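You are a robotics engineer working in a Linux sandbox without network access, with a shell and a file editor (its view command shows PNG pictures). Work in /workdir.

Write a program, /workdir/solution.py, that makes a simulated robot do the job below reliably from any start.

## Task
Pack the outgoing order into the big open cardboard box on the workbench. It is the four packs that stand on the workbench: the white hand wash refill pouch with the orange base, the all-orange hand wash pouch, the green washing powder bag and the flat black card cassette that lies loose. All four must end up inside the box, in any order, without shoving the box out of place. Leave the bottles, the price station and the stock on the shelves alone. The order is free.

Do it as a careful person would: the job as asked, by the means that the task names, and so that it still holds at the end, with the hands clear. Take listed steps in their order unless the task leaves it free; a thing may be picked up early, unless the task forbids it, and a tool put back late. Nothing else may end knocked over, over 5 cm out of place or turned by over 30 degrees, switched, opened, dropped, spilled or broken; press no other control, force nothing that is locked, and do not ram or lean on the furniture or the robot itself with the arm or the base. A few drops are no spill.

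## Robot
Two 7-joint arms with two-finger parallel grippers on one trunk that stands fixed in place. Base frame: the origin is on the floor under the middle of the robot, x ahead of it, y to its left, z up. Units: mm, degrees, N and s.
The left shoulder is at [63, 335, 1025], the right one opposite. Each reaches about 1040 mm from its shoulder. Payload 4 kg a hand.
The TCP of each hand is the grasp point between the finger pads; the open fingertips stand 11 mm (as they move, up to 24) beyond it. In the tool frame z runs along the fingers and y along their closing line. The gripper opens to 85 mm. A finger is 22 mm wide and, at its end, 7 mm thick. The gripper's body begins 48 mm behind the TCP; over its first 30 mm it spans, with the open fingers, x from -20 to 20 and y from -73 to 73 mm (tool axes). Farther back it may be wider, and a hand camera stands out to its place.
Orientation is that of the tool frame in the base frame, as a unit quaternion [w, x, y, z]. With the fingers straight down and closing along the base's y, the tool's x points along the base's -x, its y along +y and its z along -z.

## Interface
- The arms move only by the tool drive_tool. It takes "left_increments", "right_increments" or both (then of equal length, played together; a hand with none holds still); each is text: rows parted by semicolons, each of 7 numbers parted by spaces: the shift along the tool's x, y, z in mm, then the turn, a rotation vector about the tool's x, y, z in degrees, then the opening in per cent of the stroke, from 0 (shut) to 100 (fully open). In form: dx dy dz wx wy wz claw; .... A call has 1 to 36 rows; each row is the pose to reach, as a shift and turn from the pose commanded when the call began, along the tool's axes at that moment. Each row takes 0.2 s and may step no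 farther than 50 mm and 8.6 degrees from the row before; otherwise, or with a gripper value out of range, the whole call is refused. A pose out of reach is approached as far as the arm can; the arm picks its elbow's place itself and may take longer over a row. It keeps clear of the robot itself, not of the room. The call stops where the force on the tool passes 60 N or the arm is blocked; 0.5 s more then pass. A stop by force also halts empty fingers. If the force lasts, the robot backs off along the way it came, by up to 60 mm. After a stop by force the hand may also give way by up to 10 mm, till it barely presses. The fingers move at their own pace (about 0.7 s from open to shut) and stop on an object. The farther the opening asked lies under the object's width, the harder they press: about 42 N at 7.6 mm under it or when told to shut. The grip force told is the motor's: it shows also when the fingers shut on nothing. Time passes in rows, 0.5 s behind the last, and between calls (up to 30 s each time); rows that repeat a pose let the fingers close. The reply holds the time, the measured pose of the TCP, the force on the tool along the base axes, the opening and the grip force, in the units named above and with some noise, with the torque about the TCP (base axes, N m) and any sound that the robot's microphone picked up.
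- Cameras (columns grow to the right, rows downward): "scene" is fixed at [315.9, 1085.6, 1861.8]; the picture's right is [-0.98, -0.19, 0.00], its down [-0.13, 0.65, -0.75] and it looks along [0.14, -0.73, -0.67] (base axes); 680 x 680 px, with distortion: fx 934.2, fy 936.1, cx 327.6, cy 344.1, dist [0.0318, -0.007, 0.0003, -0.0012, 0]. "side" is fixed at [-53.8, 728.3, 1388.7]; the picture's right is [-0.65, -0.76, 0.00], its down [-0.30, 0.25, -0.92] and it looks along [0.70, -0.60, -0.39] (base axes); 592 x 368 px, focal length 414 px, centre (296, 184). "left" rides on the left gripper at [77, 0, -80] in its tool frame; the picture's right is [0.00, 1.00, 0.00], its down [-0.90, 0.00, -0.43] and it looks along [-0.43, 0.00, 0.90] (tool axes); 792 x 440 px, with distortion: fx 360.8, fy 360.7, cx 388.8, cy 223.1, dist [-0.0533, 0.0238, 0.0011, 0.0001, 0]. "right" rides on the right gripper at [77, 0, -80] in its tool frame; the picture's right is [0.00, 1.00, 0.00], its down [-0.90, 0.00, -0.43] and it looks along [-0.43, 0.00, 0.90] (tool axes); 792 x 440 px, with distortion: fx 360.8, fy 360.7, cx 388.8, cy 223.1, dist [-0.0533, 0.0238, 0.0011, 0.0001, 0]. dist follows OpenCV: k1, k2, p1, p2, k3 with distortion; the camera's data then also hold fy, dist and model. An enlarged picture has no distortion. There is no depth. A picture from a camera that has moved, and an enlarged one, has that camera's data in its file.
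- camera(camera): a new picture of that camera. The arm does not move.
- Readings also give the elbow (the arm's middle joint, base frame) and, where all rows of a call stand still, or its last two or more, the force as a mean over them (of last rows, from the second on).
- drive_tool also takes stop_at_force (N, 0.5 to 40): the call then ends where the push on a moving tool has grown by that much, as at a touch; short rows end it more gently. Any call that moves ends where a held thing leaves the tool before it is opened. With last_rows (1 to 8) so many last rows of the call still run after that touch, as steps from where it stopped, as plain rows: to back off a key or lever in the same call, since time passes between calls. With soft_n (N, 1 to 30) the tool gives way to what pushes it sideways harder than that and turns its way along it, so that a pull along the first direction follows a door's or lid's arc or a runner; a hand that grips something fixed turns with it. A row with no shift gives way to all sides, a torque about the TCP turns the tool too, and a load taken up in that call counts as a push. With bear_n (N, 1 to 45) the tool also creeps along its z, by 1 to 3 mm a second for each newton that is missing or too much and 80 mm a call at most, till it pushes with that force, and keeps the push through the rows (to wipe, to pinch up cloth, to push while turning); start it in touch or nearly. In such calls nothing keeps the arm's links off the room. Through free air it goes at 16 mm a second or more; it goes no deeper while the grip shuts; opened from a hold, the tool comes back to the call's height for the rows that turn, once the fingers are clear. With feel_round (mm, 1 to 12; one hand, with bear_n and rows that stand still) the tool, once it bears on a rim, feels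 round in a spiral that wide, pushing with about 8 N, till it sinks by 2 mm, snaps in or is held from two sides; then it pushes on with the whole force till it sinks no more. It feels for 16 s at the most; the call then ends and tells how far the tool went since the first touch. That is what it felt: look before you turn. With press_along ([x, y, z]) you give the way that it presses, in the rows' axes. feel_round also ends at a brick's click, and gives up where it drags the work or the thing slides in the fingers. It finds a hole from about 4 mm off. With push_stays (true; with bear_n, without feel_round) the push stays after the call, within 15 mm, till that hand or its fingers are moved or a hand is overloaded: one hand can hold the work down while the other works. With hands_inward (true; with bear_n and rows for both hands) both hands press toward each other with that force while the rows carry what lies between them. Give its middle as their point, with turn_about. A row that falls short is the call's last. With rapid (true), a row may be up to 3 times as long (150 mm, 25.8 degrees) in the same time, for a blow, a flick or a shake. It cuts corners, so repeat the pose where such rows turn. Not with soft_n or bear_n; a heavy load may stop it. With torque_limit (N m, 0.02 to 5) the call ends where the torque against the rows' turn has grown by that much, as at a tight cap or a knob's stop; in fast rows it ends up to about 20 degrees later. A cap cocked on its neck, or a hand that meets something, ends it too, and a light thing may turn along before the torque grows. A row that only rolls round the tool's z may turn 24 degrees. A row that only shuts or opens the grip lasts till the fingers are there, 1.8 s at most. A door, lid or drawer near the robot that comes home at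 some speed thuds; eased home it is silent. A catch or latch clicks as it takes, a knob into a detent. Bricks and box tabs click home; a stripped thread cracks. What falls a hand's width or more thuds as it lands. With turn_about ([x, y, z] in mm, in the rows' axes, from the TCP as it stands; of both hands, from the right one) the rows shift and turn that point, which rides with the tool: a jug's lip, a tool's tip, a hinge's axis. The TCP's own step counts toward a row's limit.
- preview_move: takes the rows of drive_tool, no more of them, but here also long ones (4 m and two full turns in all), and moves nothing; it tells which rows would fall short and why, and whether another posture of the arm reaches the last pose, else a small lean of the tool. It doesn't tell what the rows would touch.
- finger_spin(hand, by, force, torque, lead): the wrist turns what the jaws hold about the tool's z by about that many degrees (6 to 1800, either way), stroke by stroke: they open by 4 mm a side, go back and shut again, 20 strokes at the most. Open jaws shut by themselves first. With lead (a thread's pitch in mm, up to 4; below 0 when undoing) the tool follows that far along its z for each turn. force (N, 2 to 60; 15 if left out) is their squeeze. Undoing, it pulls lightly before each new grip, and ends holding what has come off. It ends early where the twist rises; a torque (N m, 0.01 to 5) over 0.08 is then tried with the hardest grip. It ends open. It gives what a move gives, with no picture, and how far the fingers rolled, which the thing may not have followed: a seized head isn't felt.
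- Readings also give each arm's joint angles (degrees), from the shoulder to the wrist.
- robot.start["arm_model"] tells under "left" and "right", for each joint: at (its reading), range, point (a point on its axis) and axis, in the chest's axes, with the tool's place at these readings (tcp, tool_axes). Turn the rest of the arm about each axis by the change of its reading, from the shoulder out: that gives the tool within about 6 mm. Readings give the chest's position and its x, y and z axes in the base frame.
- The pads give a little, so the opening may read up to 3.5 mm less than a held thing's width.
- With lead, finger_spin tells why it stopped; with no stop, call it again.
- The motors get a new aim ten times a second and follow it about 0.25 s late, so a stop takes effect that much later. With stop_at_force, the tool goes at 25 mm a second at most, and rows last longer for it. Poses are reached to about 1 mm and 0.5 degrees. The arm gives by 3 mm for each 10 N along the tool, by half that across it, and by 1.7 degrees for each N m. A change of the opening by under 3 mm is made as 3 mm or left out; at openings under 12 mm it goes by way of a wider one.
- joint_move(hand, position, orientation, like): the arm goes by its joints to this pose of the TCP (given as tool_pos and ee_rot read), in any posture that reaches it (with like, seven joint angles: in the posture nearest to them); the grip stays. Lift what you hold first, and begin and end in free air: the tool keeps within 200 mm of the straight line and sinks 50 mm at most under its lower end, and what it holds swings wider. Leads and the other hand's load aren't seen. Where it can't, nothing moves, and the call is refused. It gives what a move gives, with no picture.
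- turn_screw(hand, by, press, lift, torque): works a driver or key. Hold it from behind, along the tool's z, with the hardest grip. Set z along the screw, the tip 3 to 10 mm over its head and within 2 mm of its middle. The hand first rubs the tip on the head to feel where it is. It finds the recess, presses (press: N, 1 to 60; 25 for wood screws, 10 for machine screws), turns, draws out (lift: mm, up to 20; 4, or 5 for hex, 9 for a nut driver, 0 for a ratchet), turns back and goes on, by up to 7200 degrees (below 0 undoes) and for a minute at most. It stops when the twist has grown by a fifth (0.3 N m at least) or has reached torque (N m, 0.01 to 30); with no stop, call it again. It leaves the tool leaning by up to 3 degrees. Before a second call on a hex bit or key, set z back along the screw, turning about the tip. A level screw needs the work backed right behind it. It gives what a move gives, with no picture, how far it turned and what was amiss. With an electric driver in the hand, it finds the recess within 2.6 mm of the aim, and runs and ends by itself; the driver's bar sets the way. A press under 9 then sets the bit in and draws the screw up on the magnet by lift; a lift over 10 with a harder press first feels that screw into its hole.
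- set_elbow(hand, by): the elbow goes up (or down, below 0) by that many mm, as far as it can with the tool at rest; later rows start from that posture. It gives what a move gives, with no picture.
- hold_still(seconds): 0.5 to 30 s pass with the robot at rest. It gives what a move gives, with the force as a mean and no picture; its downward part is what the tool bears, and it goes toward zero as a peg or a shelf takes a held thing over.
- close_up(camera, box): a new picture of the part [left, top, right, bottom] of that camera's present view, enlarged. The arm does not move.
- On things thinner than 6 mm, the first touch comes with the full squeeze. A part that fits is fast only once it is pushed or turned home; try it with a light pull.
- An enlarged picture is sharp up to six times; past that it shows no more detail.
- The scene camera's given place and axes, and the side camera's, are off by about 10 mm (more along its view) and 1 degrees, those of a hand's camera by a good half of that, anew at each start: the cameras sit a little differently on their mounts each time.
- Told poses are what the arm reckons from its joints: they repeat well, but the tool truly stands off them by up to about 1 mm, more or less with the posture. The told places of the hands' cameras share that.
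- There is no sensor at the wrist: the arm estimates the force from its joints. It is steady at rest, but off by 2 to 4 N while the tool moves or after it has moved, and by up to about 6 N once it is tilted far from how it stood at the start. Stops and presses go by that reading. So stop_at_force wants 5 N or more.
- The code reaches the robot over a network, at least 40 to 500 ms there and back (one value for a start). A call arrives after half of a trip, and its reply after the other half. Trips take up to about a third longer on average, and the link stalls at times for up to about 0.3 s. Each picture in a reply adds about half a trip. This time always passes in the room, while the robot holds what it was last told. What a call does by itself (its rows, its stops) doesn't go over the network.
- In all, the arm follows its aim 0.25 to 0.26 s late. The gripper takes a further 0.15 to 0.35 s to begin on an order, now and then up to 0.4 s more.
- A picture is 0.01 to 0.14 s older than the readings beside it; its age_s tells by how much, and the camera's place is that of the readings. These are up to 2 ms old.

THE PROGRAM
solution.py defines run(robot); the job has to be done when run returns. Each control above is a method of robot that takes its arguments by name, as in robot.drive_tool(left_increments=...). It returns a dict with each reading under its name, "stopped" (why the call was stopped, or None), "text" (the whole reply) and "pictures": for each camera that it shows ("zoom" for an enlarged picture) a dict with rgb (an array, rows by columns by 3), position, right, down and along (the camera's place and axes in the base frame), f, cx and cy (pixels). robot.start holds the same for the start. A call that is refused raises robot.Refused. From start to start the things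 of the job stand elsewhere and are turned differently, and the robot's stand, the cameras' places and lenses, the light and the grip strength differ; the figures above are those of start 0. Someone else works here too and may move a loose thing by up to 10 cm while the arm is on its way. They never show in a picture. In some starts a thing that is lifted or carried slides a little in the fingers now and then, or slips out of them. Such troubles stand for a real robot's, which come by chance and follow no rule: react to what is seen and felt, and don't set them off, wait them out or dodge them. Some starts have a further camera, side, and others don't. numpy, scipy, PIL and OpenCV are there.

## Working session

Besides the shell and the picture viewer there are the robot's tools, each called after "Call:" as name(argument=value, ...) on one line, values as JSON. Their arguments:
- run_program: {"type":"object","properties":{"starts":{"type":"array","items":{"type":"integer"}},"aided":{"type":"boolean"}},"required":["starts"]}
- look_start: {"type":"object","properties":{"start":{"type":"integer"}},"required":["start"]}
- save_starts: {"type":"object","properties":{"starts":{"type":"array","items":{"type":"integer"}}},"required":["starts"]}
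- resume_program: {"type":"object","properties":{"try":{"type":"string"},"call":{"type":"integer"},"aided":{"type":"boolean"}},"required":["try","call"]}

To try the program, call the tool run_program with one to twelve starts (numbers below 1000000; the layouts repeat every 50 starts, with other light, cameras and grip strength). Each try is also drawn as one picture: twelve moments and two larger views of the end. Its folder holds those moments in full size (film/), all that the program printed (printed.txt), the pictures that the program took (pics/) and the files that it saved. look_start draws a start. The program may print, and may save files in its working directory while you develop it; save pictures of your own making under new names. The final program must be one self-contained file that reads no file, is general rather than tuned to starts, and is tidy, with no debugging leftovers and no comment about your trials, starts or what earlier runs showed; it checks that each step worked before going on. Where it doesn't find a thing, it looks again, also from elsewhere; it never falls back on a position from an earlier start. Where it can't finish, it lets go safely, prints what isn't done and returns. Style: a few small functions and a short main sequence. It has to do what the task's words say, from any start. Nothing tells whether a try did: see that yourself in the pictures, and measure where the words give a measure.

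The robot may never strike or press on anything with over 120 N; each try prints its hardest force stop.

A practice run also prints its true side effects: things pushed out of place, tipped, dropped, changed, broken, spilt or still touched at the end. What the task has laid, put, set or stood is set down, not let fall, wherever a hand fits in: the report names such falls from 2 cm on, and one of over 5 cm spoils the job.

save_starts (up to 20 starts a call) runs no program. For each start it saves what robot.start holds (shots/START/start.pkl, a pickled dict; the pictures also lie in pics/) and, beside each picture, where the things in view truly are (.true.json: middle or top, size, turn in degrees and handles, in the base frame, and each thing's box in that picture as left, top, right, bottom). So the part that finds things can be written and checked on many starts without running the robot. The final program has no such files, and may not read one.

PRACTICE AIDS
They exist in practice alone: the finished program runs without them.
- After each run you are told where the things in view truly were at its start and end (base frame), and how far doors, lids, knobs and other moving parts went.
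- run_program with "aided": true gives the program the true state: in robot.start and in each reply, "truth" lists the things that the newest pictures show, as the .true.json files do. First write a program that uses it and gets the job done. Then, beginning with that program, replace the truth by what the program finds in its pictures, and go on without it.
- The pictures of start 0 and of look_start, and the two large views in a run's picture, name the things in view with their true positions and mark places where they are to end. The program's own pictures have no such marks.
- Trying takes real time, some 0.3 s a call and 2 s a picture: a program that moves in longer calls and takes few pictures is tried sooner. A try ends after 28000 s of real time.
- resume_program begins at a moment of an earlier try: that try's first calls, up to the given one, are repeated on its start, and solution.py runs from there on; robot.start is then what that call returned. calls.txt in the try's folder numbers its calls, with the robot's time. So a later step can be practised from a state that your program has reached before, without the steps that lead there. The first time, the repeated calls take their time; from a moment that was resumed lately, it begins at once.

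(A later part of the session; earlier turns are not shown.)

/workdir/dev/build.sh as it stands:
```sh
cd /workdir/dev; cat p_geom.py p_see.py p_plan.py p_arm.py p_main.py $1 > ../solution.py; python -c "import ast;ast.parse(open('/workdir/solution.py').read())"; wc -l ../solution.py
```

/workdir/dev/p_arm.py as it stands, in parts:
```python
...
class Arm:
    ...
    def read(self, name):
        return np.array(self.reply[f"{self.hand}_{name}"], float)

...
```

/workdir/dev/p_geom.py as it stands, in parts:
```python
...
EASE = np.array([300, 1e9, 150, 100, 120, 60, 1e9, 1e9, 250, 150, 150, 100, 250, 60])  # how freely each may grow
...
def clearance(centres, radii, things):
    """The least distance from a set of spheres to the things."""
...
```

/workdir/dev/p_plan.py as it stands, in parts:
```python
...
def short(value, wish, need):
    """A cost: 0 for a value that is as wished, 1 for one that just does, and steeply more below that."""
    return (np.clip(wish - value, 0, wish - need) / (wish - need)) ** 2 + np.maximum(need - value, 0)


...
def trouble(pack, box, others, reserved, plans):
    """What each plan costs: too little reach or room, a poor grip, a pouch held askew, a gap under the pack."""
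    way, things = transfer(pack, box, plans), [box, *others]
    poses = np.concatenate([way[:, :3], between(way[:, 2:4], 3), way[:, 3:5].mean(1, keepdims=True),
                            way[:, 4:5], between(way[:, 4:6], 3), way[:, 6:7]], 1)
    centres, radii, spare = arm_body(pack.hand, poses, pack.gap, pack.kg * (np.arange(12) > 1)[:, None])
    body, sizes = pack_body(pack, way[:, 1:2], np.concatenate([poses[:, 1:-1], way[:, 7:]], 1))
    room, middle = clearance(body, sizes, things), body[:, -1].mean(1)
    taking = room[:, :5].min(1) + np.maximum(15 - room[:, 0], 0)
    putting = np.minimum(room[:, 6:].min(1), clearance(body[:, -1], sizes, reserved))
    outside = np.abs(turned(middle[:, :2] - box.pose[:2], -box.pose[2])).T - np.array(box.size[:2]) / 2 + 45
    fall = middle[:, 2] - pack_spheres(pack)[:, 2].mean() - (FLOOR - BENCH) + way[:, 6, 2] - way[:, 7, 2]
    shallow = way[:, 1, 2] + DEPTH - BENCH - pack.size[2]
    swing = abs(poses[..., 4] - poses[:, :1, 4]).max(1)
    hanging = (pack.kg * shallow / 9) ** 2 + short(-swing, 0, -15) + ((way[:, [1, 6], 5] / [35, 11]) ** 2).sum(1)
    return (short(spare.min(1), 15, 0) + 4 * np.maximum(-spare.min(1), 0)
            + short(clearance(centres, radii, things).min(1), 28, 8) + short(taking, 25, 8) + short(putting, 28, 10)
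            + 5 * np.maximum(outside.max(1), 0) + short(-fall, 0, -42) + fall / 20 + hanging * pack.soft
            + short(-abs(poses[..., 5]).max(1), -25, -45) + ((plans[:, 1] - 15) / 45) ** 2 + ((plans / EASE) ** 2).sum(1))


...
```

```bash
cd /workdir/dev; cat p_main.py devlog.py; cat sm.py
```

```text
# ---------------------------------------------------------------- the job

class Job:
    def __init__(self, robot):
        self.arms = {hand: Arm(robot, hand) for hand in SIDE}
        self.box = Thing("box", (362, 271, 240), 0, .75)
        self.packs = [Thing("cassette", (114, 74, 30), .2, 1.5), Thing("green", (160, 78, 220), 1.05, 1.1),
                      Thing("orange", (135, 74, 225), .75, 1.1), Thing("white", (125, 72, 225), .75, .8)]
        self.busy, self.blocked = None, []

    def known(self, but=None):
        return [thing for thing in (self.box, *self.packs) if thing.pose is not None and thing is not but]

    def way(self, pack):
        return transfer(pack, self.box, pack.plan[None])[0]

    def use(self, hand):
        """Sends the other arm home, so that only one is over the bench."""
        if self.busy and self.busy.hand != hand:
            self.busy.travel(SURVEY[-1] * self.busy.mirror)
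        self.busy = self.arms.get(hand)
        return self.busy

    def tour(self, stray):
        """Views of the whole bench, from the outlooks or from places beside them."""
        views = []
        for hand in sorted(SIDE, key=lambda hand: self.arms[hand] is not self.busy):
            arm = self.use(hand)
            for pose in SURVEY:
                arm.travel(pose * arm.mirror + stray * RANDOM.uniform(-1, 1, 6) * [40, 50, 20, 20, 6, 12])
                views.append(arm.look())
        return views

    def look_round(self, arm, target, aside, above):
        """Two views of a point, from above and from either side."""
        views = []
        for side in (1, -1):
            arm.travel(viewpoint(arm.hand, target, target + np.r_[side * aside, above], self.known()))
            views.append(arm.look())
        return views

    def find(self, views):
        """Places the box and the packs that are not in it; the surest match claims its spot first."""
        pose, score = locate(self.box, views, self.box, [], BENCH_MIDDLE, BENCH_SPAN * [1, .5, 1])
        if score > self.box.sure:
            self.box.pose = pose
        missing, fits = [pack for pack in self.packs if not pack.packed], {}
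        for pack in missing:
            pack.pose = None
        while missing and self.box.pose is not None:
            for pack in missing:
                if pack not in fits or any(length(fits[pack][0][:2] - p.pose[:2]) < 110 for p in self.known(self.box)):
                    fits[pack] = locate(pack, views, self.box, self.known(), BENCH_MIDDLE, BENCH_SPAN)
            pack = max(missing, key=lambda pack: fits[pack][1])
            pack.seen = fits[pack][1] > SEEN
            pack.pose = fits[pack][0] if pack.seen else None
            missing.remove(pack)

    def survey(self, pictures):
        views = [View(pictures[hand], arm.camera) for hand, arm in self.arms.items()] + self.tour(False)
        calibrate(views, [arm.camera for arm in self.arms.values()])
        self.find(views)

    def spot(self, thing, views, span=(120, 120, 96)):
        """Finds a thing near where it was thought to be; tells how far off that was."""
        others = [] if thing is self.box else self.known(thing)
        pose, score = locate(thing, views, self.box, others, thing.pose, span)
        if score < thing.sure * (len(views) + 1) / 3:
            return np.inf
        shift = np.r_[pose[:2] - thing.pose[:2], wrap(pose[2] - thing.pose[2], 180)]
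        thing.pose = thing.pose + shift
        return length(shift * [1, 1, 2])

    def inspect(self, arm, pack):
        """Looks at a pack from close by, then from farther off; tells how far it is from where it was thought."""
        top = np.r_[pack.pose[:2], BENCH + pack.size[2] - 30]
        for aside, above in ((110, 240), (170, 360)) if pack.soft else ((50, 450), (120, 450)):
            shift = self.spot(pack, self.look_round(arm, top, aside * heading(pack.pose[2] + 90), above))
            if shift < np.inf:
                return shift
        pack.pose, pack.seen = None, False
        return np.inf

    def still_there(self, arm, pack):
        """A last look between the fingers. It steers them onto the cassette; a pouch, seen edge-on, is doubted once."""
        if pack.soft:
            _, score = locate(pack, [arm.look()], self.box, [], pack.pose, (7, 7, 7))
            pack.doubted = score < .45 * pack.sure and not pack.doubted
            return not pack.doubted
        for height in (85, 26):
            arm.move(self.way(pack)[1] + height * UP, step=12, stop_at_force=10)
            if self.spot(pack, [arm.look()], (24, 24, 24)) > 12:
                return False
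        return arm.move(self.way(pack)[1] + 24 * UP)

    def take(self, arm, pack):
        """Grips a pack, unless it has been moved since it was planned or something meets the fingers."""
        if self.inspect(arm, pack) > 20:
            return False
        hover, _, _, high = self.way(pack)[:4]
        arm.travel(aloft(high))
        arm.gap = pack.gap
        if not (arm.move(high, hover, step=6, stop_at_force=12) and self.still_there(arm, pack)):
            return False
        grasp = self.way(pack)[1]
        arm.move(grasp, step=6, stop_at_force=9)
        if arm.pose[2] > grasp[2] + 4:
            return False
        arm.grip(0)
        return arm.holds(pack)

    def lower(self, arm, pack, near, floor):
        """Goes down until something bears the pack; tells the load that the hand felt while it hung.

        A pouch creeps in the fingers, so it goes briskly where all that stands below has been seen."""
        hanging, brisk = arm.load(), pack.soft and all(other.seen for other in self.packs)
        if arm.move(near, step=20) if brisk else arm.settle(near, 9):
            hanging = (hanging + arm.load()) / 2
            arm.settle(floor - 8 * UP, max(6, 7.5 * pack.kg))
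        return hanging

    def strip(self, arm, pack, here, attempt):
        """Frees a pad from clinging film: rocks the open hand, pushes past the film and pinches it anew."""
        rocks = arm.pose + RANDOM.uniform(-1, 1, (30, 6)) * [0, 0, 0, 10, 15, 0]
        centres, radii, spare = arm_body(arm.hand, rocks, pack.gap)
        rocks = rocks[(spare > 0) & (clearance(centres, radii, self.known(pack)) > 5)]
        arm.move(*rocks[:attempt % 4], here, step=8, stop_at_force=20)
        arm.move(here - 16 * UP, step=6, stop_at_force=15)
        arm.move(here, step=6)
        arm.grip(0 if attempt % 2 else 75)
        arm.grip(pack.gap)

    def let_go(self, arm, pack, hanging, way_out):
        """Opens and draws the fingers off, feeling step by step that the pack stays behind."""
        here = arm.pose
        way = np.array([here] + [pose for pose in way_out if pose[2] > here[2]])
        steps = np.array([np.interp(here[2] + np.arange(15, 90, 15), way[:, 2], part) for part in way.T]).T
        arm.grip(pack.gap)
        for attempt in range(20):
            if not pack.soft or not any(arm.drags(step, hanging - 3) for step in steps):
                arm.move(*way[way[:, 2] > arm.pose[2] + 1])
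                return
            self.strip(arm, pack, here, attempt)
        raise Stuck(f"the {pack.name} pack clings to a finger")

    def carry(self, arm, pack):
        """Sets the pack down in the box, or back on the bench if the way is blocked; one that slips out is lost."""
        hover, grasp, lifted, high, over, near, down, floor = self.way(pack)
        risen = arm.move(lifted, high, step=28)
        if risen and arm.holds(pack) and arm.move(over, step=28) and arm.holds(pack):
            hanging = self.lower(arm, pack, near, floor)
            if arm.pose[2] < down[2] + (62 if pack.soft else 25):
                self.let_go(arm, pack, hanging, (near, over))
                pack.pose, pack.packed = as_packed(pack, self.box).pose, True
                return
            if arm.holds(pack):
                self.blocked.append(replace(as_packed(pack, self.box), size=(70, 60, 200)))
                arm.move(over, step=28)
        if risen and arm.holds(pack):
            arm.move(high, step=28)
        pack.seen = False
        if arm.holds(pack):
            self.let_go(arm, pack, self.lower(arm, pack, lifted, grasp), (hover, high))
        else:
            pack.pose = None

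    def find_inside(self, pack, views):
        """Finds a pack in the box. A weaker match will do where it is expected."""
        others = [thing for thing in self.known(pack) if thing.packed or thing is self.box]
        pose, score = locate(replace(pack, packed=True), views, self.box, others, self.box.pose, (200, 200, 96))
        expected = pack.packed and length(pose[:2] - pack.pose[:2]) < 30
        pack.seen = score > (SEEN if expected else SEEN_INSIDE)
        if pack.seen:
            pack.pose, pack.packed = pose, True
        elif pack.packed and not inside(pack.pose, self.box):
            pack.packed = False

    def review(self, arm, last):
        """Looks into the box, to learn where it stands now and where the packs stand in it; again if one is hidden."""
        wanted = [pack for pack in self.packs if pack.packed or pack is last]
        for aside in np.array([(0, 70 * SIDE[arm.hand]), (70, 0)]):
            views = self.look_round(arm, np.r_[self.box.pose[:2], RIM - 60], aside, 420)
            self.spot(self.box, views)
            for pack in wanted:
                self.find_inside(pack, views)
            wanted = [pack for pack in wanted if not pack.seen]
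            if not wanted:
                return

    def pack_next(self, todo):
        """Plans the packs that are left and deals with the first; tells whether it was gripped."""
        order = schedule(todo, [pack for pack in self.packs if pack.packed] + self.blocked, self.box)
        self.packs = order + [pack for pack in self.packs if pack not in todo]
        pack, arm = order[0], self.use(order[0].hand)
        taken = self.take(arm, pack)
        if taken:
            self.carry(arm, pack)
        arm.grip(pack.gap)
        arm.rise()
        arm.grip(85)
        if pack.packed or taken and pack.pose is None and inside(arm.pose, self.box, 100):
            self.review(arm, pack)
        return taken

    def work(self):
        """Packs what is known and searches anew for what is not, until all is in the box or nothing helps."""
        searches = 0
        for _ in range(24):
            if len(self.known()) < 5 and searches < 4:
                searches += 1
                self.find(self.tour(True))
            todo = [pack for pack in self.known(self.box) if not pack.packed]
            if todo and self.pack_next(todo):
                searches = 0
            elif not todo and (len(self.known()) == 5 or searches == 4):
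                return

    def report(self):
        for pack in self.packs:
            if not pack.packed:
                print(f"Not done: the {pack.name} pack is not in the box.")
            elif not pack.seen:
                print(f"The {pack.name} pack was set down in the box, but is hidden from view there.")


def run(robot):
    job = Job(robot)
    try:
        job.survey(robot.start["pictures"])
        job.work()
        job.use(None)
    except Stuck as reason:
        print("Stopped:", reason)
    job.report()


import pickle, time, builtins, traceback
np.set_printoptions(precision=1, suppress=True, linewidth=200)
NAMES={'cassette':'card cassette','white':'hand wash refill pouch','orange':'sandal hand wash pouch','green':'washing powder bag','box':'open cardboard box'}
TRUTH={}; STATE={'n':0,'tag':'','t':0}
def log(*a):
    with open('log.txt','a') as f: builtins.print(*a,file=f)
def print(*a): log('PRINT',*a); builtins.print(*a)
def _look(self):
    r=self.robot.camera(camera=self.hand)
    for t in r.get('truth') or []: TRUTH[t['name']]=t
    p=dict(r['pictures'][self.hand]); p['rgb']=cv2.imencode('.png',p['rgb'])[1]; STATE['n']+=1
    import sys; tag=sys._getframe(1).f_code.co_name
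    if tag=='look_round': tag=sys._getframe(2).f_code.co_name
    pickle.dump({'pic':p,'pose':self.pose,'hand':self.hand,'gap':self.gap,'truth':dict(TRUTH),'cam':(self.camera.offset,self.camera.wood),
                 'things':[(t.name,t.pose,t.packed) for t in (STATE['job'].box,*STATE['job'].packs)]},open(f"v{STATE['n']:03d}_{tag}.pkl",'wb'))
    return View(r['pictures'][self.hand],self.camera)
Arm.look=_look
_locate=locate
def locate(thing,views,*a,**k):
    p,s=_locate(thing,views,*a,**k); t=TRUTH.get(NAMES[thing.name]); e=''
    if t and p is not None: e=f"err {np.array([*turned(p[:2]-t['centre'][:2],-p[2]),wrap(p[2]-t.get('yaw',np.nan),180)])} z{t['centre'][2]:.0f}"
    log(f"  loc v{STATE['n']} {thing.name}{' IN' if thing.packed else ''} n={len(views)} {p} s={s:.2f} was {thing.pose} {e}"); return p,s
locate=locate
def swivel(a):
    p=a.pose; reach=p[:3]-WRIST*tool_axes(p)[2]-shoulder(a.hand); out=unit(reach); ac=unit(np.cross([0,0,1],out)); e=a.read('elbow')-shoulder(a.hand)
    return np.degrees(np.arctan2(e@ac,e@np.cross(out,ac)))
_drive=Arm.drive
def _d(self,poses,**o):
    ok=_drive(self,poses,**o); import sys; fr=sys._getframe(1)
    while fr.f_code.co_name in('move','grip','settle','drags','<lambda>','<genexpr>','drive'): fr=fr.f_back
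    f=fr.f_code.co_name.replace('strip','let_go')
    err=self.pose-poses[-1]; x=''
    for t in self.reply.get('truth') or []: TRUTH[t['name']]=t
    if f in('carry','lower','let_go') and STATE.get('pack') and TRUTH:
        c=np.array(TRUTH[NAMES[STATE['pack']]]['centre']); b=TRUTH[NAMES['box']]
        cu=turned(np.array(TRUTH[NAMES[STATE['pack']]].get('corners',[c]))-self.pose[:3],-self.pose[3])[0]
        x=f" ext={cu.min():.0f}:{cu.max():.0f} uvz={np.r_[turned(c[:2]-self.pose[:2],-self.pose[3]),c[2]-self.pose[2]].round().astype(int)} box={b['centre'][:2]}{b.get('yaw')}"
    if 1:
        log(f"    {f} t={self.reply['time_s']:.0f} {self.hand[0]} {self.pose} err={err[:3]}{'' if np.abs(err[3:]).max()<2 else err[3:]} F={self.read('force')} w={self.read('width')} j={self.read('joint angles').round().astype(int)} sw={swivel(self):.0f}{x} {'' if ok else 'STOP '+(self.reply['stopped'] or '           short')[11:70]}")
    return ok
Arm.drive=_d
_travel=Arm.travel
def _t(self,pose):
    _travel(self,pose); err=self.pose-pose
    log(f"    travel t={self.reply['time_s']:.0f} {self.hand[0]} {self.pose} err={err[:3]} j={self.read('joint angles').round().astype(int)} sw={swivel(self):.0f} {'STOP '+self.reply['stopped'] if self.reply['stopped'] else ''}")
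Arm.travel=_t
_schedule=schedule
def schedule(*a):
    t=time.process_time(); o=_schedule(*a); sp=[as_packed(p,a[2]) for p in o]; c=max(trouble(p,a[2],a[1]+sp[:k]+o[k+1:],[],p.plan[None])[0] for k,p in enumerate(o))
    log(f'PLAN {c:.1f} {time.process_time()-t:.0f}s',[p.name for p in o],o[0].plan.round()); return o
for _n in ('take','carry','let_go','tour'):
    def _w(f,n):
        def g(self,*a,**k):
            if n!='tour': STATE['pack']=a[1].name
            r=f(self,*a,**k)
            if n=='take' and r: log('WAY',*[w.round().astype(int) for w in self.way(a[1])[[1,4,6,7]]],'gf',a[0].read('gripper_force'))
            if n!='tour': log(f'{n.upper()} {a[1].name} -> {r if n!="carry" else a[1].packed}')
            else: log('TOUR')
            return r
        return g
    setattr(Job,_n,_w(getattr(Job,_n),_n))
_init=Job.__init__
def _i(self,robot):
    _init(self,robot); STATE['job']=self
    for t in robot.start.get('truth') or []: TRUTH[t['name']]=t
    pickle.dump({h:robot.start['pictures'][h]|{'rgb':cv2.imencode('.png',robot.start['pictures'][h]['rgb'])[1]} for h in SIDE},open('v000_start.pkl','wb'))
Job.__init__=_i
_run=run
def run(robot):
    try: _run(robot)
    except Exception: log('CRASH',traceback.format_exc())
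    log('END',[(p.name,p.pose) for p in STATE['job'].known()])
import sys,re,glob
import numpy as np
def nums(s): return np.array(re.findall(r'-?\d+\.?\d*|nan',s),float)
for run in sys.argv[1:]:
  for d in sorted(glob.glob(f'/workdir/runs/{run}*'),key=lambda d:(d.split('_')[0],int(d.split('start')[1]))):
    nlg=0; out=[]; maxsw=0; ins={}
    for l in open(d+'/log.txt'):
        l=l.rstrip()
        m=re.search(r'sw=(-?\d+)',l)
        if m: maxsw=max(maxsw,abs(float(m[1])))
        if l.startswith('  loc'):
            m=re.match(r'  loc v(\d+) (\w+)( IN)? n=(\d+) (\[[^\]]*\]) s=(\S+) was (None|\[[^\]]*\]) ?(err (\[[^\]]*\]))?',l)
            e=nums(m[9]) if m[9] else np.zeros(3); n=int(m[4]); s=float(m[6]); big=np.nanmax(np.abs(e))
            if m[3]: ins.setdefault(m[2][0],[]).append(f'{s:.1f}/{np.hypot(*e[:2]):.0f}')
            elif n<3 and m[2]!='box': out.append(f'{m[2][0].upper() if n==2 else m[2][0]}{s:.1f}'+(f'!v{m[1]}{e.round().tolist()}' if big>6 else ''))
            elif n>2 and (s<.6 or big>9) and not (m[2] in('white','orange') and big>60 and s>.5): out.append(f'S:{m[2]}{s:.2f}{e.round().tolist()}')
            elif n==2 and big>7: out.append(f'box{s:.1f}{e.round().tolist()}')
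        elif l.startswith('PLAN'):
            c=float(l.split()[1]); 
            if c>4: out.append('P'+'/'.join(l.split()[1:3]))
        elif l.startswith(('TAKE','LOWER','LET_GO','CARRY')):
            if l.endswith('False'): out.append(l.replace(' -> False','✗'))
            elif l.startswith('CARRY'): out.append('✓')
            elif l.startswith('LET_GO'):
                if nlg>7: out.append(f'SNAG{nlg}')
                nlg=0
        elif l.lstrip().startswith('let_go'): nlg+=1
        elif l.startswith('TOUR'): out.append('T')
        elif l.startswith(('PRINT','CRASH','Trace','  File','Value','Type','Index','Attr')): out.append(l[:150])
        elif 'STOP' in l and not l.lstrip().startswith(('lower',)):
            out.append('STOP@'+l.split()[0]+l.split()[1]+('(slip)' if 'held' in l or 'left the' in l else ''))
        elif l.lstrip().startswith(('carry','take','travel','rise')):
            e=nums(re.search(r'err=(\[[^\]]*\])',l)[1])
            if np.abs(e).max()>5: out.append('short@'+l.split()[0]+l.split()[1]+str(e.round().tolist()))
    print(d.split('/')[-1],' '.join(out),f'sw{maxsw:.0f}',' '.join(k+':'+','.join(v) for k,v in ins.items()))
```

```bash
cd /workdir/dev; python - <<'E'
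s=open('p_plan.py').read()
old="""    return (short(spare.min(1), 15, 0) + 4 * np.maximum(-spare.min(1), 0)
            + short(clearance(centres, radii, things).min(1), 28, 8) + short(taking, 25, 8) + short(putting, 28, 10)
            + 5 * np.maximum(outside.max(1), 0) + short(-fall, 0, -42) + fall / 20 + hanging * pack.soft
            + short(-abs(poses[..., 5]).max(1), -25, -45) + ((plans[:, 1] - 15) / 45) ** 2 + ((plans / EASE) ** 2).sum(1))
"""
new="""    awkward = short(-abs(poses[..., 5]).max(1), -25, -45) + ((plans[:, 1] - 15) / 45) ** 2
    return (short(spare.min(1), 15, 0) + 4 * np.maximum(-spare.min(1), 0)
            + short(clearance(centres, radii, things).min(1), 28, 8) + short(taking, 25, 8) + short(putting, 28, 10)
            + 5 * np.maximum(outside.max(1), 0) + short(-fall, 0, -42) + fall / 20
            + hanging * pack.soft + awkward + ((plans / EASE) ** 2).sum(1))
"""
assert old in s
open('p_plan.py','w').write(s.replace(old,new))
E
sh build.sh devlog.py; awk 'length>120{print FILENAME": "FNR}' p_geom.py p_see.py p_plan.py p_arm.py p_main.py; python -m pyflakes ../solution.py 2>&1 | head
```

```text
992 ../solution.py
python3.13: No module named pyflakes
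```

Call:
run_program(starts=[111,112,113], aided=true)

```text
start 111: the program ran to its end; ended at 376 s after 144 calls; force stops 0; side effects: none; picture: runs/066_start111/film.png
truly, at the start (base frame, mm): card cassette middle [495.0, 254.0, 775.0], turned -106.0 degrees; open cardboard box middle [790.0, -15.0, 880.0], turned -11.0 degrees; sandal hand wash pouch middle [563.0, -397.0, 872.0], turned 159.0 degrees; washing powder bag middle [712.0, 387.0, 870.0], turned 76.0 degrees; hand wash refill pouch middle [782.0, -390.0, 872.0], turned -116.0 degrees
truly, at the end (base frame, mm): card cassette middle [873.0, 3.0, 781.0], turned 171.0 degrees; open cardboard box middle [791.0, -15.0, 880.0], turned -11.0 degrees; sandal hand wash pouch middle [678.0, -21.0, 878.0]; washing powder bag middle [735.0, 71.0, 875.0]; hand wash refill pouch middle [751.0, -54.0, 877.0]
truly, parts that move: price station power key slides from 0 (shut) to 2 (open) mm: -0 at the start, -0 to -0 on the way, -0 at the end; price station lid turns from 0 (shut) to 92 (open) degrees: -0 at the start, -0 to -0 on the way, -0 at the end; price station print key slides from 0 (shut) to 2 (open) mm: -0 at the start, -0 to -0 on the way, -0 at the end

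start 112: the program ran to its end; ended at 451 s after 161 calls; force stops 0; side effects: none; picture: runs/066_start112/film.png
truly, at the start (base frame, mm): card cassette middle [518.0, 485.0, 775.0], turned -58.0 degrees; open cardboard box middle [616.0, 9.0, 880.0], turned -90.0 degrees; sandal hand wash pouch middle [539.0, -466.0, 872.0], turned 65.0 degrees; washing powder bag middle [672.0, 420.0, 870.0], turned -93.0 degrees; hand wash refill pouch middle [762.0, -338.0, 872.0], turned -85.0 degrees
truly, at the end (base frame, mm): card cassette middle [653.0, 92.0, 781.0], turned 6.0 degrees; open cardboard box middle [616.0, 9.0, 880.0], turned -90.0 degrees; sandal hand wash pouch middle [533.0, -69.0, 877.0]; washing powder bag middle [571.0, 14.0, 875.0]; hand wash refill pouch middle [656.0, -87.0, 877.0]
truly, parts that move: price station power key slides from 0 (shut) to 2 (open) mm: -0 at the start, -0 to -0 on the way, -0 at the end; price station lid turns from 0 (shut) to 92 (open) degrees: -0 at the start, -0 to -0 on the way, -0 at the end; left workbench drawer slides from 0 (shut) to 475 (open) mm: 0 at the start, 0 to 0 on the way, 0 at the end; middle workbench drawer slides from 0 (shut) to 475 (open) mm: 0 at the start, 0 to 0 on the way, 0 at the end; price station print key slides from 0 (shut) to 2 (open) mm: -0 at the start, -0 to -0 on the way, -0 at the end; right workbench drawer slides from 0 (shut) to 475 (open) mm: 0 at the start, 0 to 0 on the way, 0 at the end

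start 113: the program ran to its end; ended at 507 s after 199 calls; force stops 0; side effects: none; picture: runs/066_start113/film.png
truly, at the start (base frame, mm): card cassette middle [485.0, 456.0, 775.0], turned 177.0 degrees; open cardboard box middle [587.0, 94.0, 880.0], turned 22.0 degrees; sandal hand wash pouch middle [629.0, -208.0, 872.0], turned -173.0 degrees; washing powder bag middle [668.0, 438.0, 870.0], turned -124.0 degrees; hand wash refill pouch middle [509.0, -402.0, 872.0], turned 119.0 degrees
truly, at the end (base frame, mm): card cassette middle [643.0, 148.0, 781.0], turned 168.0 degrees; open cardboard box middle [587.0, 94.0, 880.0], turned 22.0 degrees; sandal hand wash pouch middle [603.0, 59.0, 877.0]; washing powder bag middle [479.0, 133.0, 875.0]; hand wash refill pouch middle [520.0, 7.0, 877.0]
truly, parts that move: price station power key slides from 0 (shut) to 2 (open) mm: -0 at the start, -0 to -0 on the way, -0 at the end; price station lid turns from 0 (shut) to 92 (open) degrees: -0 at the start, -0 to -0 on the way, -0 at the end; price station print key slides from 0 (shut) to 2 (open) mm: -0 at the start, -0 to -0 on the way, -0 at the end
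```

```bash
cd /workdir/dev; python sm.py 066
```

```text
066_start111 T C3.7 c3.9 c3.0 ✓ G2.6 g1.3 ✓ W1.6 w1.1 ✓ O2.7 o0.9!v27[-7.0, -2.0, -2.0] ✓ sw24 c:3.1/3,3.0/3,3.3/1,3.3/1 g:1.4/5,2.2/4,2.2/4 w:0.6/4,0.6/5 o:0.9/5
066_start112 T C4.0 c4.2 c0.3!v12[-86.0, -5.0, -20.0] TAKE cassette✗ C3.8 TAKE cassette✗ C3.9 c3.8 c2.5 ✓ G2.4 g1.8 ✓ W1.5 w0.8 ✓ O2.5 o1.3 ✓ sw21 c:3.6/2,3.3/1,3.2/2,3.4/2 g:1.2/4,1.3/4,1.1/4 w:0.8/6,0.9/13 o:1.1/4
066_start113 T C3.5 c3.4 c2.3 STOP@carryt=94(slip) CARRY cassette✗ T C3.5 c3.2 c0.1!v24[-17.0, 70.0, -4.0] TAKE cassette✗ C3.5 TAKE cassette✗ C3.5 c3.1 c1.9 ✓ G2.6 g1.8 ✓ O2.4 o1.2 ✓ W1.7 w1.2!v45[-8.0, -1.0, -1.0] ✓ sw12 c:3.1/1,3.0/1,3.6/1,3.7/1 g:1.0/2,1.0/3,1.1/4 o:0.7/3,0.7/4 w:1.1/3
```

View /workdir/runs/066_start113/film.png

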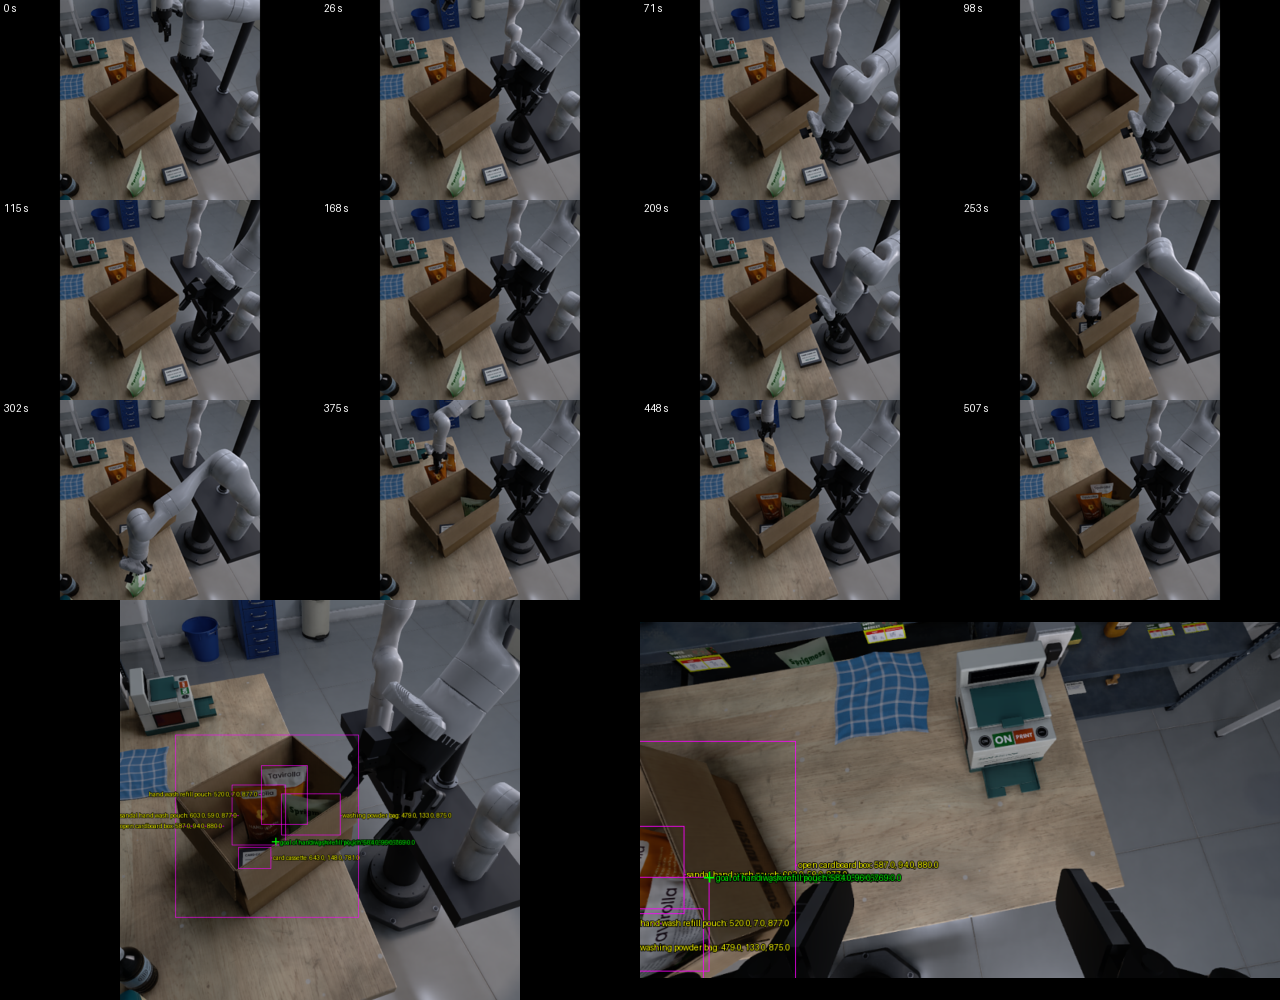

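Call:
run_program(starts=[114,115,116,117,118,138], aided=true)

```text
start 114: the program ran to its end; ended at 453 s after 164 calls; force stops 0; side effects: none; picture: runs/067_start114/film.png
truly, at the start (base frame, mm): card cassette middle [412.0, 218.0, 775.0], turned 90.0 degrees; open cardboard box middle [724.0, 135.0, 880.0], turned -85.0 degrees; sandal hand wash pouch middle [445.0, -346.0, 872.0], turned 44.0 degrees; washing powder bag middle [818.0, 470.0, 870.0], turned -93.0 degrees; hand wash refill pouch middle [619.0, -245.0, 872.0], turned 24.0 degrees
truly, at the end (base frame, mm): card cassette middle [745.0, 231.0, 781.0], turned -159.0 degrees; open cardboard box middle [718.0, 139.0, 880.0], turned -83.0 degrees; sandal hand wash pouch middle [673.0, 9.0, 877.0]; washing powder bag middle [700.0, 103.0, 874.0]; hand wash refill pouch middle [637.0, 210.0, 877.0]
truly, parts that move: price station power key slides from 0 (shut) to 2 (open) mm: -0 at the start, -0 to -0 on the way, -0 at the end; price station lid turns from 0 (shut) to 92 (open) degrees: -0 at the start, -0 to -0 on the way, -0 at the end; price station print key slides from 0 (shut) to 2 (open) mm: -0 at the start, -0 to -0 on the way, -0 at the end

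start 115: the program ran to its end; ended at 447 s after 144 calls; force stops 0; side effects: none; picture: runs/067_start115/film.png
truly, at the start (base frame, mm): card cassette middle [495.0, 476.0, 775.0], turned -98.0 degrees; open cardboard box middle [888.0, 71.0, 880.0], turned -87.0 degrees; sandal hand wash pouch middle [519.0, -214.0, 872.0], turned -121.0 degrees; washing powder bag middle [814.0, 363.0, 870.0], turned -157.0 degrees; hand wash refill pouch middle [728.0, -349.0, 872.0], turned 94.0 degrees
truly, at the end (base frame, mm): card cassette middle [948.0, 84.0, 781.0], turned 146.0 degrees; open cardboard box middle [886.0, 70.0, 880.0], turned -88.0 degrees; sandal hand wash pouch middle [827.0, 59.0, 877.0]; washing powder bag middle [828.0, 201.0, 875.0]; hand wash refill pouch middle [843.0, -44.0, 877.0]
truly, parts that move: price station power key slides from 0 (shut) to 2 (open) mm: -0 at the start, -0 to -0 on the way, -0 at the end; left workbench drawer slides from 0 (shut) to 475 (open) mm: 0 at the start, 0 to 0 on the way, 0 at the end; middle workbench drawer slides from 0 (shut) to 475 (open) mm: 0 at the start, 0 to 0 on the way, 0 at the end; price station lid turns from 0 (shut) to 92 (open) degrees: -0 at the start, -0 to -0 on the way, -0 at the end; price station print key slides from 0 (shut) to 2 (open) mm: -0 at the start, -0 to -0 on the way, -0 at the end; right workbench drawer slides from 0 (shut) to 475 (open) mm: 0 at the start, 0 to 0 on the way, 0 at the end

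start 116: the program ran to its end; ended at 365 s after 142 calls; force stops 0; side effects: none; picture: runs/067_start116/film.png
truly, at the start (base frame, mm): card cassette middle [456.0, 467.0, 775.0], turned 102.0 degrees; open cardboard box middle [702.0, 57.0, 880.0], turned 40.0 degrees; sandal hand wash pouch middle [544.0, -368.0, 872.0], turned -108.0 degrees; washing powder bag middle [671.0, 458.0, 870.0], turned 61.0 degrees; hand wash refill pouch middle [720.0, -342.0, 872.0], turned 160.0 degrees
truly, at the end (base frame, mm): card cassette middle [784.0, 82.0, 781.0], turned -18.0 degrees; open cardboard box middle [702.0, 57.0, 880.0], turned 40.0 degrees; sandal hand wash pouch middle [558.0, 34.0, 878.0]; washing powder bag middle [645.0, 83.0, 875.0]; hand wash refill pouch middle [687.0, -27.0, 877.0]
truly, parts that move: price station power key slides from 0 (shut) to 2 (open) mm: -0 at the start, -0 to -0 on the way, -0 at the end; price station lid turns from 0 (shut) to 92 (open) degrees: -0 at the start, -0 to -0 on the way, -0 at the end; price station print key slides from 0 (shut) to 2 (open) mm: -0 at the start, -0 to -0 on the way, -0 at the end

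start 117: the program ran to its end; ended at 373 s after 143 calls; force stops 0; side effects: none; picture: runs/067_start117/film.png
truly, at the start (base frame, mm): card cassette middle [528.0, 446.0, 775.0], turned -17.0 degrees; open cardboard box middle [630.0, 43.0, 880.0], turned 164.0 degrees; sandal hand wash pouch middle [546.0, -514.0, 872.0], turned -175.0 degrees; washing powder bag middle [872.0, 393.0, 870.0], turned 124.0 degrees; hand wash refill pouch middle [771.0, -278.0, 872.0], turned 142.0 degrees
truly, at the end (base frame, mm): card cassette middle [711.0, 61.0, 781.0], turned 5.0 degrees; open cardboard box middle [630.0, 43.0, 880.0], turned 164.0 degrees; sandal hand wash pouch middle [517.0, 14.0, 878.0]; washing powder bag middle [562.0, 99.0, 875.0]; hand wash refill pouch middle [717.0, -42.0, 877.0]
truly, parts that move: price station power key slides from 0 (shut) to 2 (open) mm: -0 at the start, -0 to -0 on the way, -0 at the end; left workbench drawer slides from 0 (shut) to 475 (open) mm: 0 at the start, 0 to 0 on the way, 0 at the end; middle workbench drawer slides from 0 (shut) to 475 (open) mm: 0 at the start, 0 to 0 on the way, 0 at the end; price station lid turns from 0 (shut) to 92 (open) degrees: -0 at the start, -0 to -0 on the way, -0 at the end; price station print key slides from 0 (shut) to 2 (open) mm: -0 at the start, -0 to -0 on the way, -0 at the end

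start 118: the program ran to its end; ended at 575 s after 206 calls; force stops 0; side effects: none; picture: runs/067_start118/film.png
truly, at the start (base frame, mm): card cassette middle [586.0, 405.0, 775.0], turned 87.0 degrees; open cardboard box middle [852.0, 48.0, 880.0], turned 145.0 degrees; sandal hand wash pouch middle [488.0, -154.0, 872.0], turned -94.0 degrees; washing powder bag middle [804.0, 363.0, 870.0], turned -5.0 degrees; hand wash refill pouch middle [672.0, -381.0, 872.0], turned -10.0 degrees
truly, at the end (base frame, mm): card cassette middle [918.0, 67.0, 781.0], turned -14.0 degrees; open cardboard box middle [852.0, 48.0, 880.0], turned 145.0 degrees; sandal hand wash pouch middle [762.0, 37.0, 878.0]; washing powder bag middle [762.0, 122.0, 875.0]; hand wash refill pouch middle [838.0, -23.0, 877.0]
truly, parts that move: price station power key slides from 0 (shut) to 2 (open) mm: -0 at the start, -0 to -0 on the way, -0 at the end; price station lid turns from 0 (shut) to 92 (open) degrees: -0 at the start, -0 to -0 on the way, -0 at the end; price station print key slides from 0 (shut) to 2 (open) mm: -0 at the start, -0 to -0 on the way, -0 at the end

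start 138: the program ran to its end; ended at 495 s after 166 calls; force stops 0; side effects: none; picture: runs/067_start138/film.png
truly, at the start (base frame, mm): card cassette middle [520.0, 496.0, 775.0], turned -5.0 degrees; open cardboard box middle [917.0, 77.0, 880.0], turned 75.0 degrees; sandal hand wash pouch middle [524.0, -343.0, 872.0], turned 30.0 degrees; washing powder bag middle [720.0, 556.0, 870.0], turned 97.0 degrees; hand wash refill pouch middle [726.0, -272.0, 872.0], turned -125.0 degrees
truly, at the end (base frame, mm): card cassette middle [993.0, 99.0, 781.0], turned -14.0 degrees; open cardboard box middle [913.0, 69.0, 880.0], turned 76.0 degrees; sandal hand wash pouch middle [849.0, 37.0, 877.0]; washing powder bag middle [861.0, 136.0, 875.0]; hand wash refill pouch middle [846.0, -43.0, 877.0]
truly, parts that move: price station power key slides from 0 (shut) to 2 (open) mm: -0 at the start, -0 to -0 on the way, -0 at the end; price station lid turns from 0 (shut) to 92 (open) degrees: -0 at the start, -0 to -0 on the way, -0 at the end; left workbench drawer slides from 0 (shut) to 475 (open) mm: 0 at the start, 0 to 0 on the way, 0 at the end; price station print key slides from 0 (shut) to 2 (open) mm: -0 at the start, -0 to -0 on the way, -0 at the end; middle workbench drawer slides from 0 (shut) to 475 (open) mm: 0 at the start, 0 to 0 on the way, 0 at the end; right workbench drawer slides from 0 (shut) to 475 (open) mm: 0 at the start, 0 to 0 on the way, 0 at the end
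```

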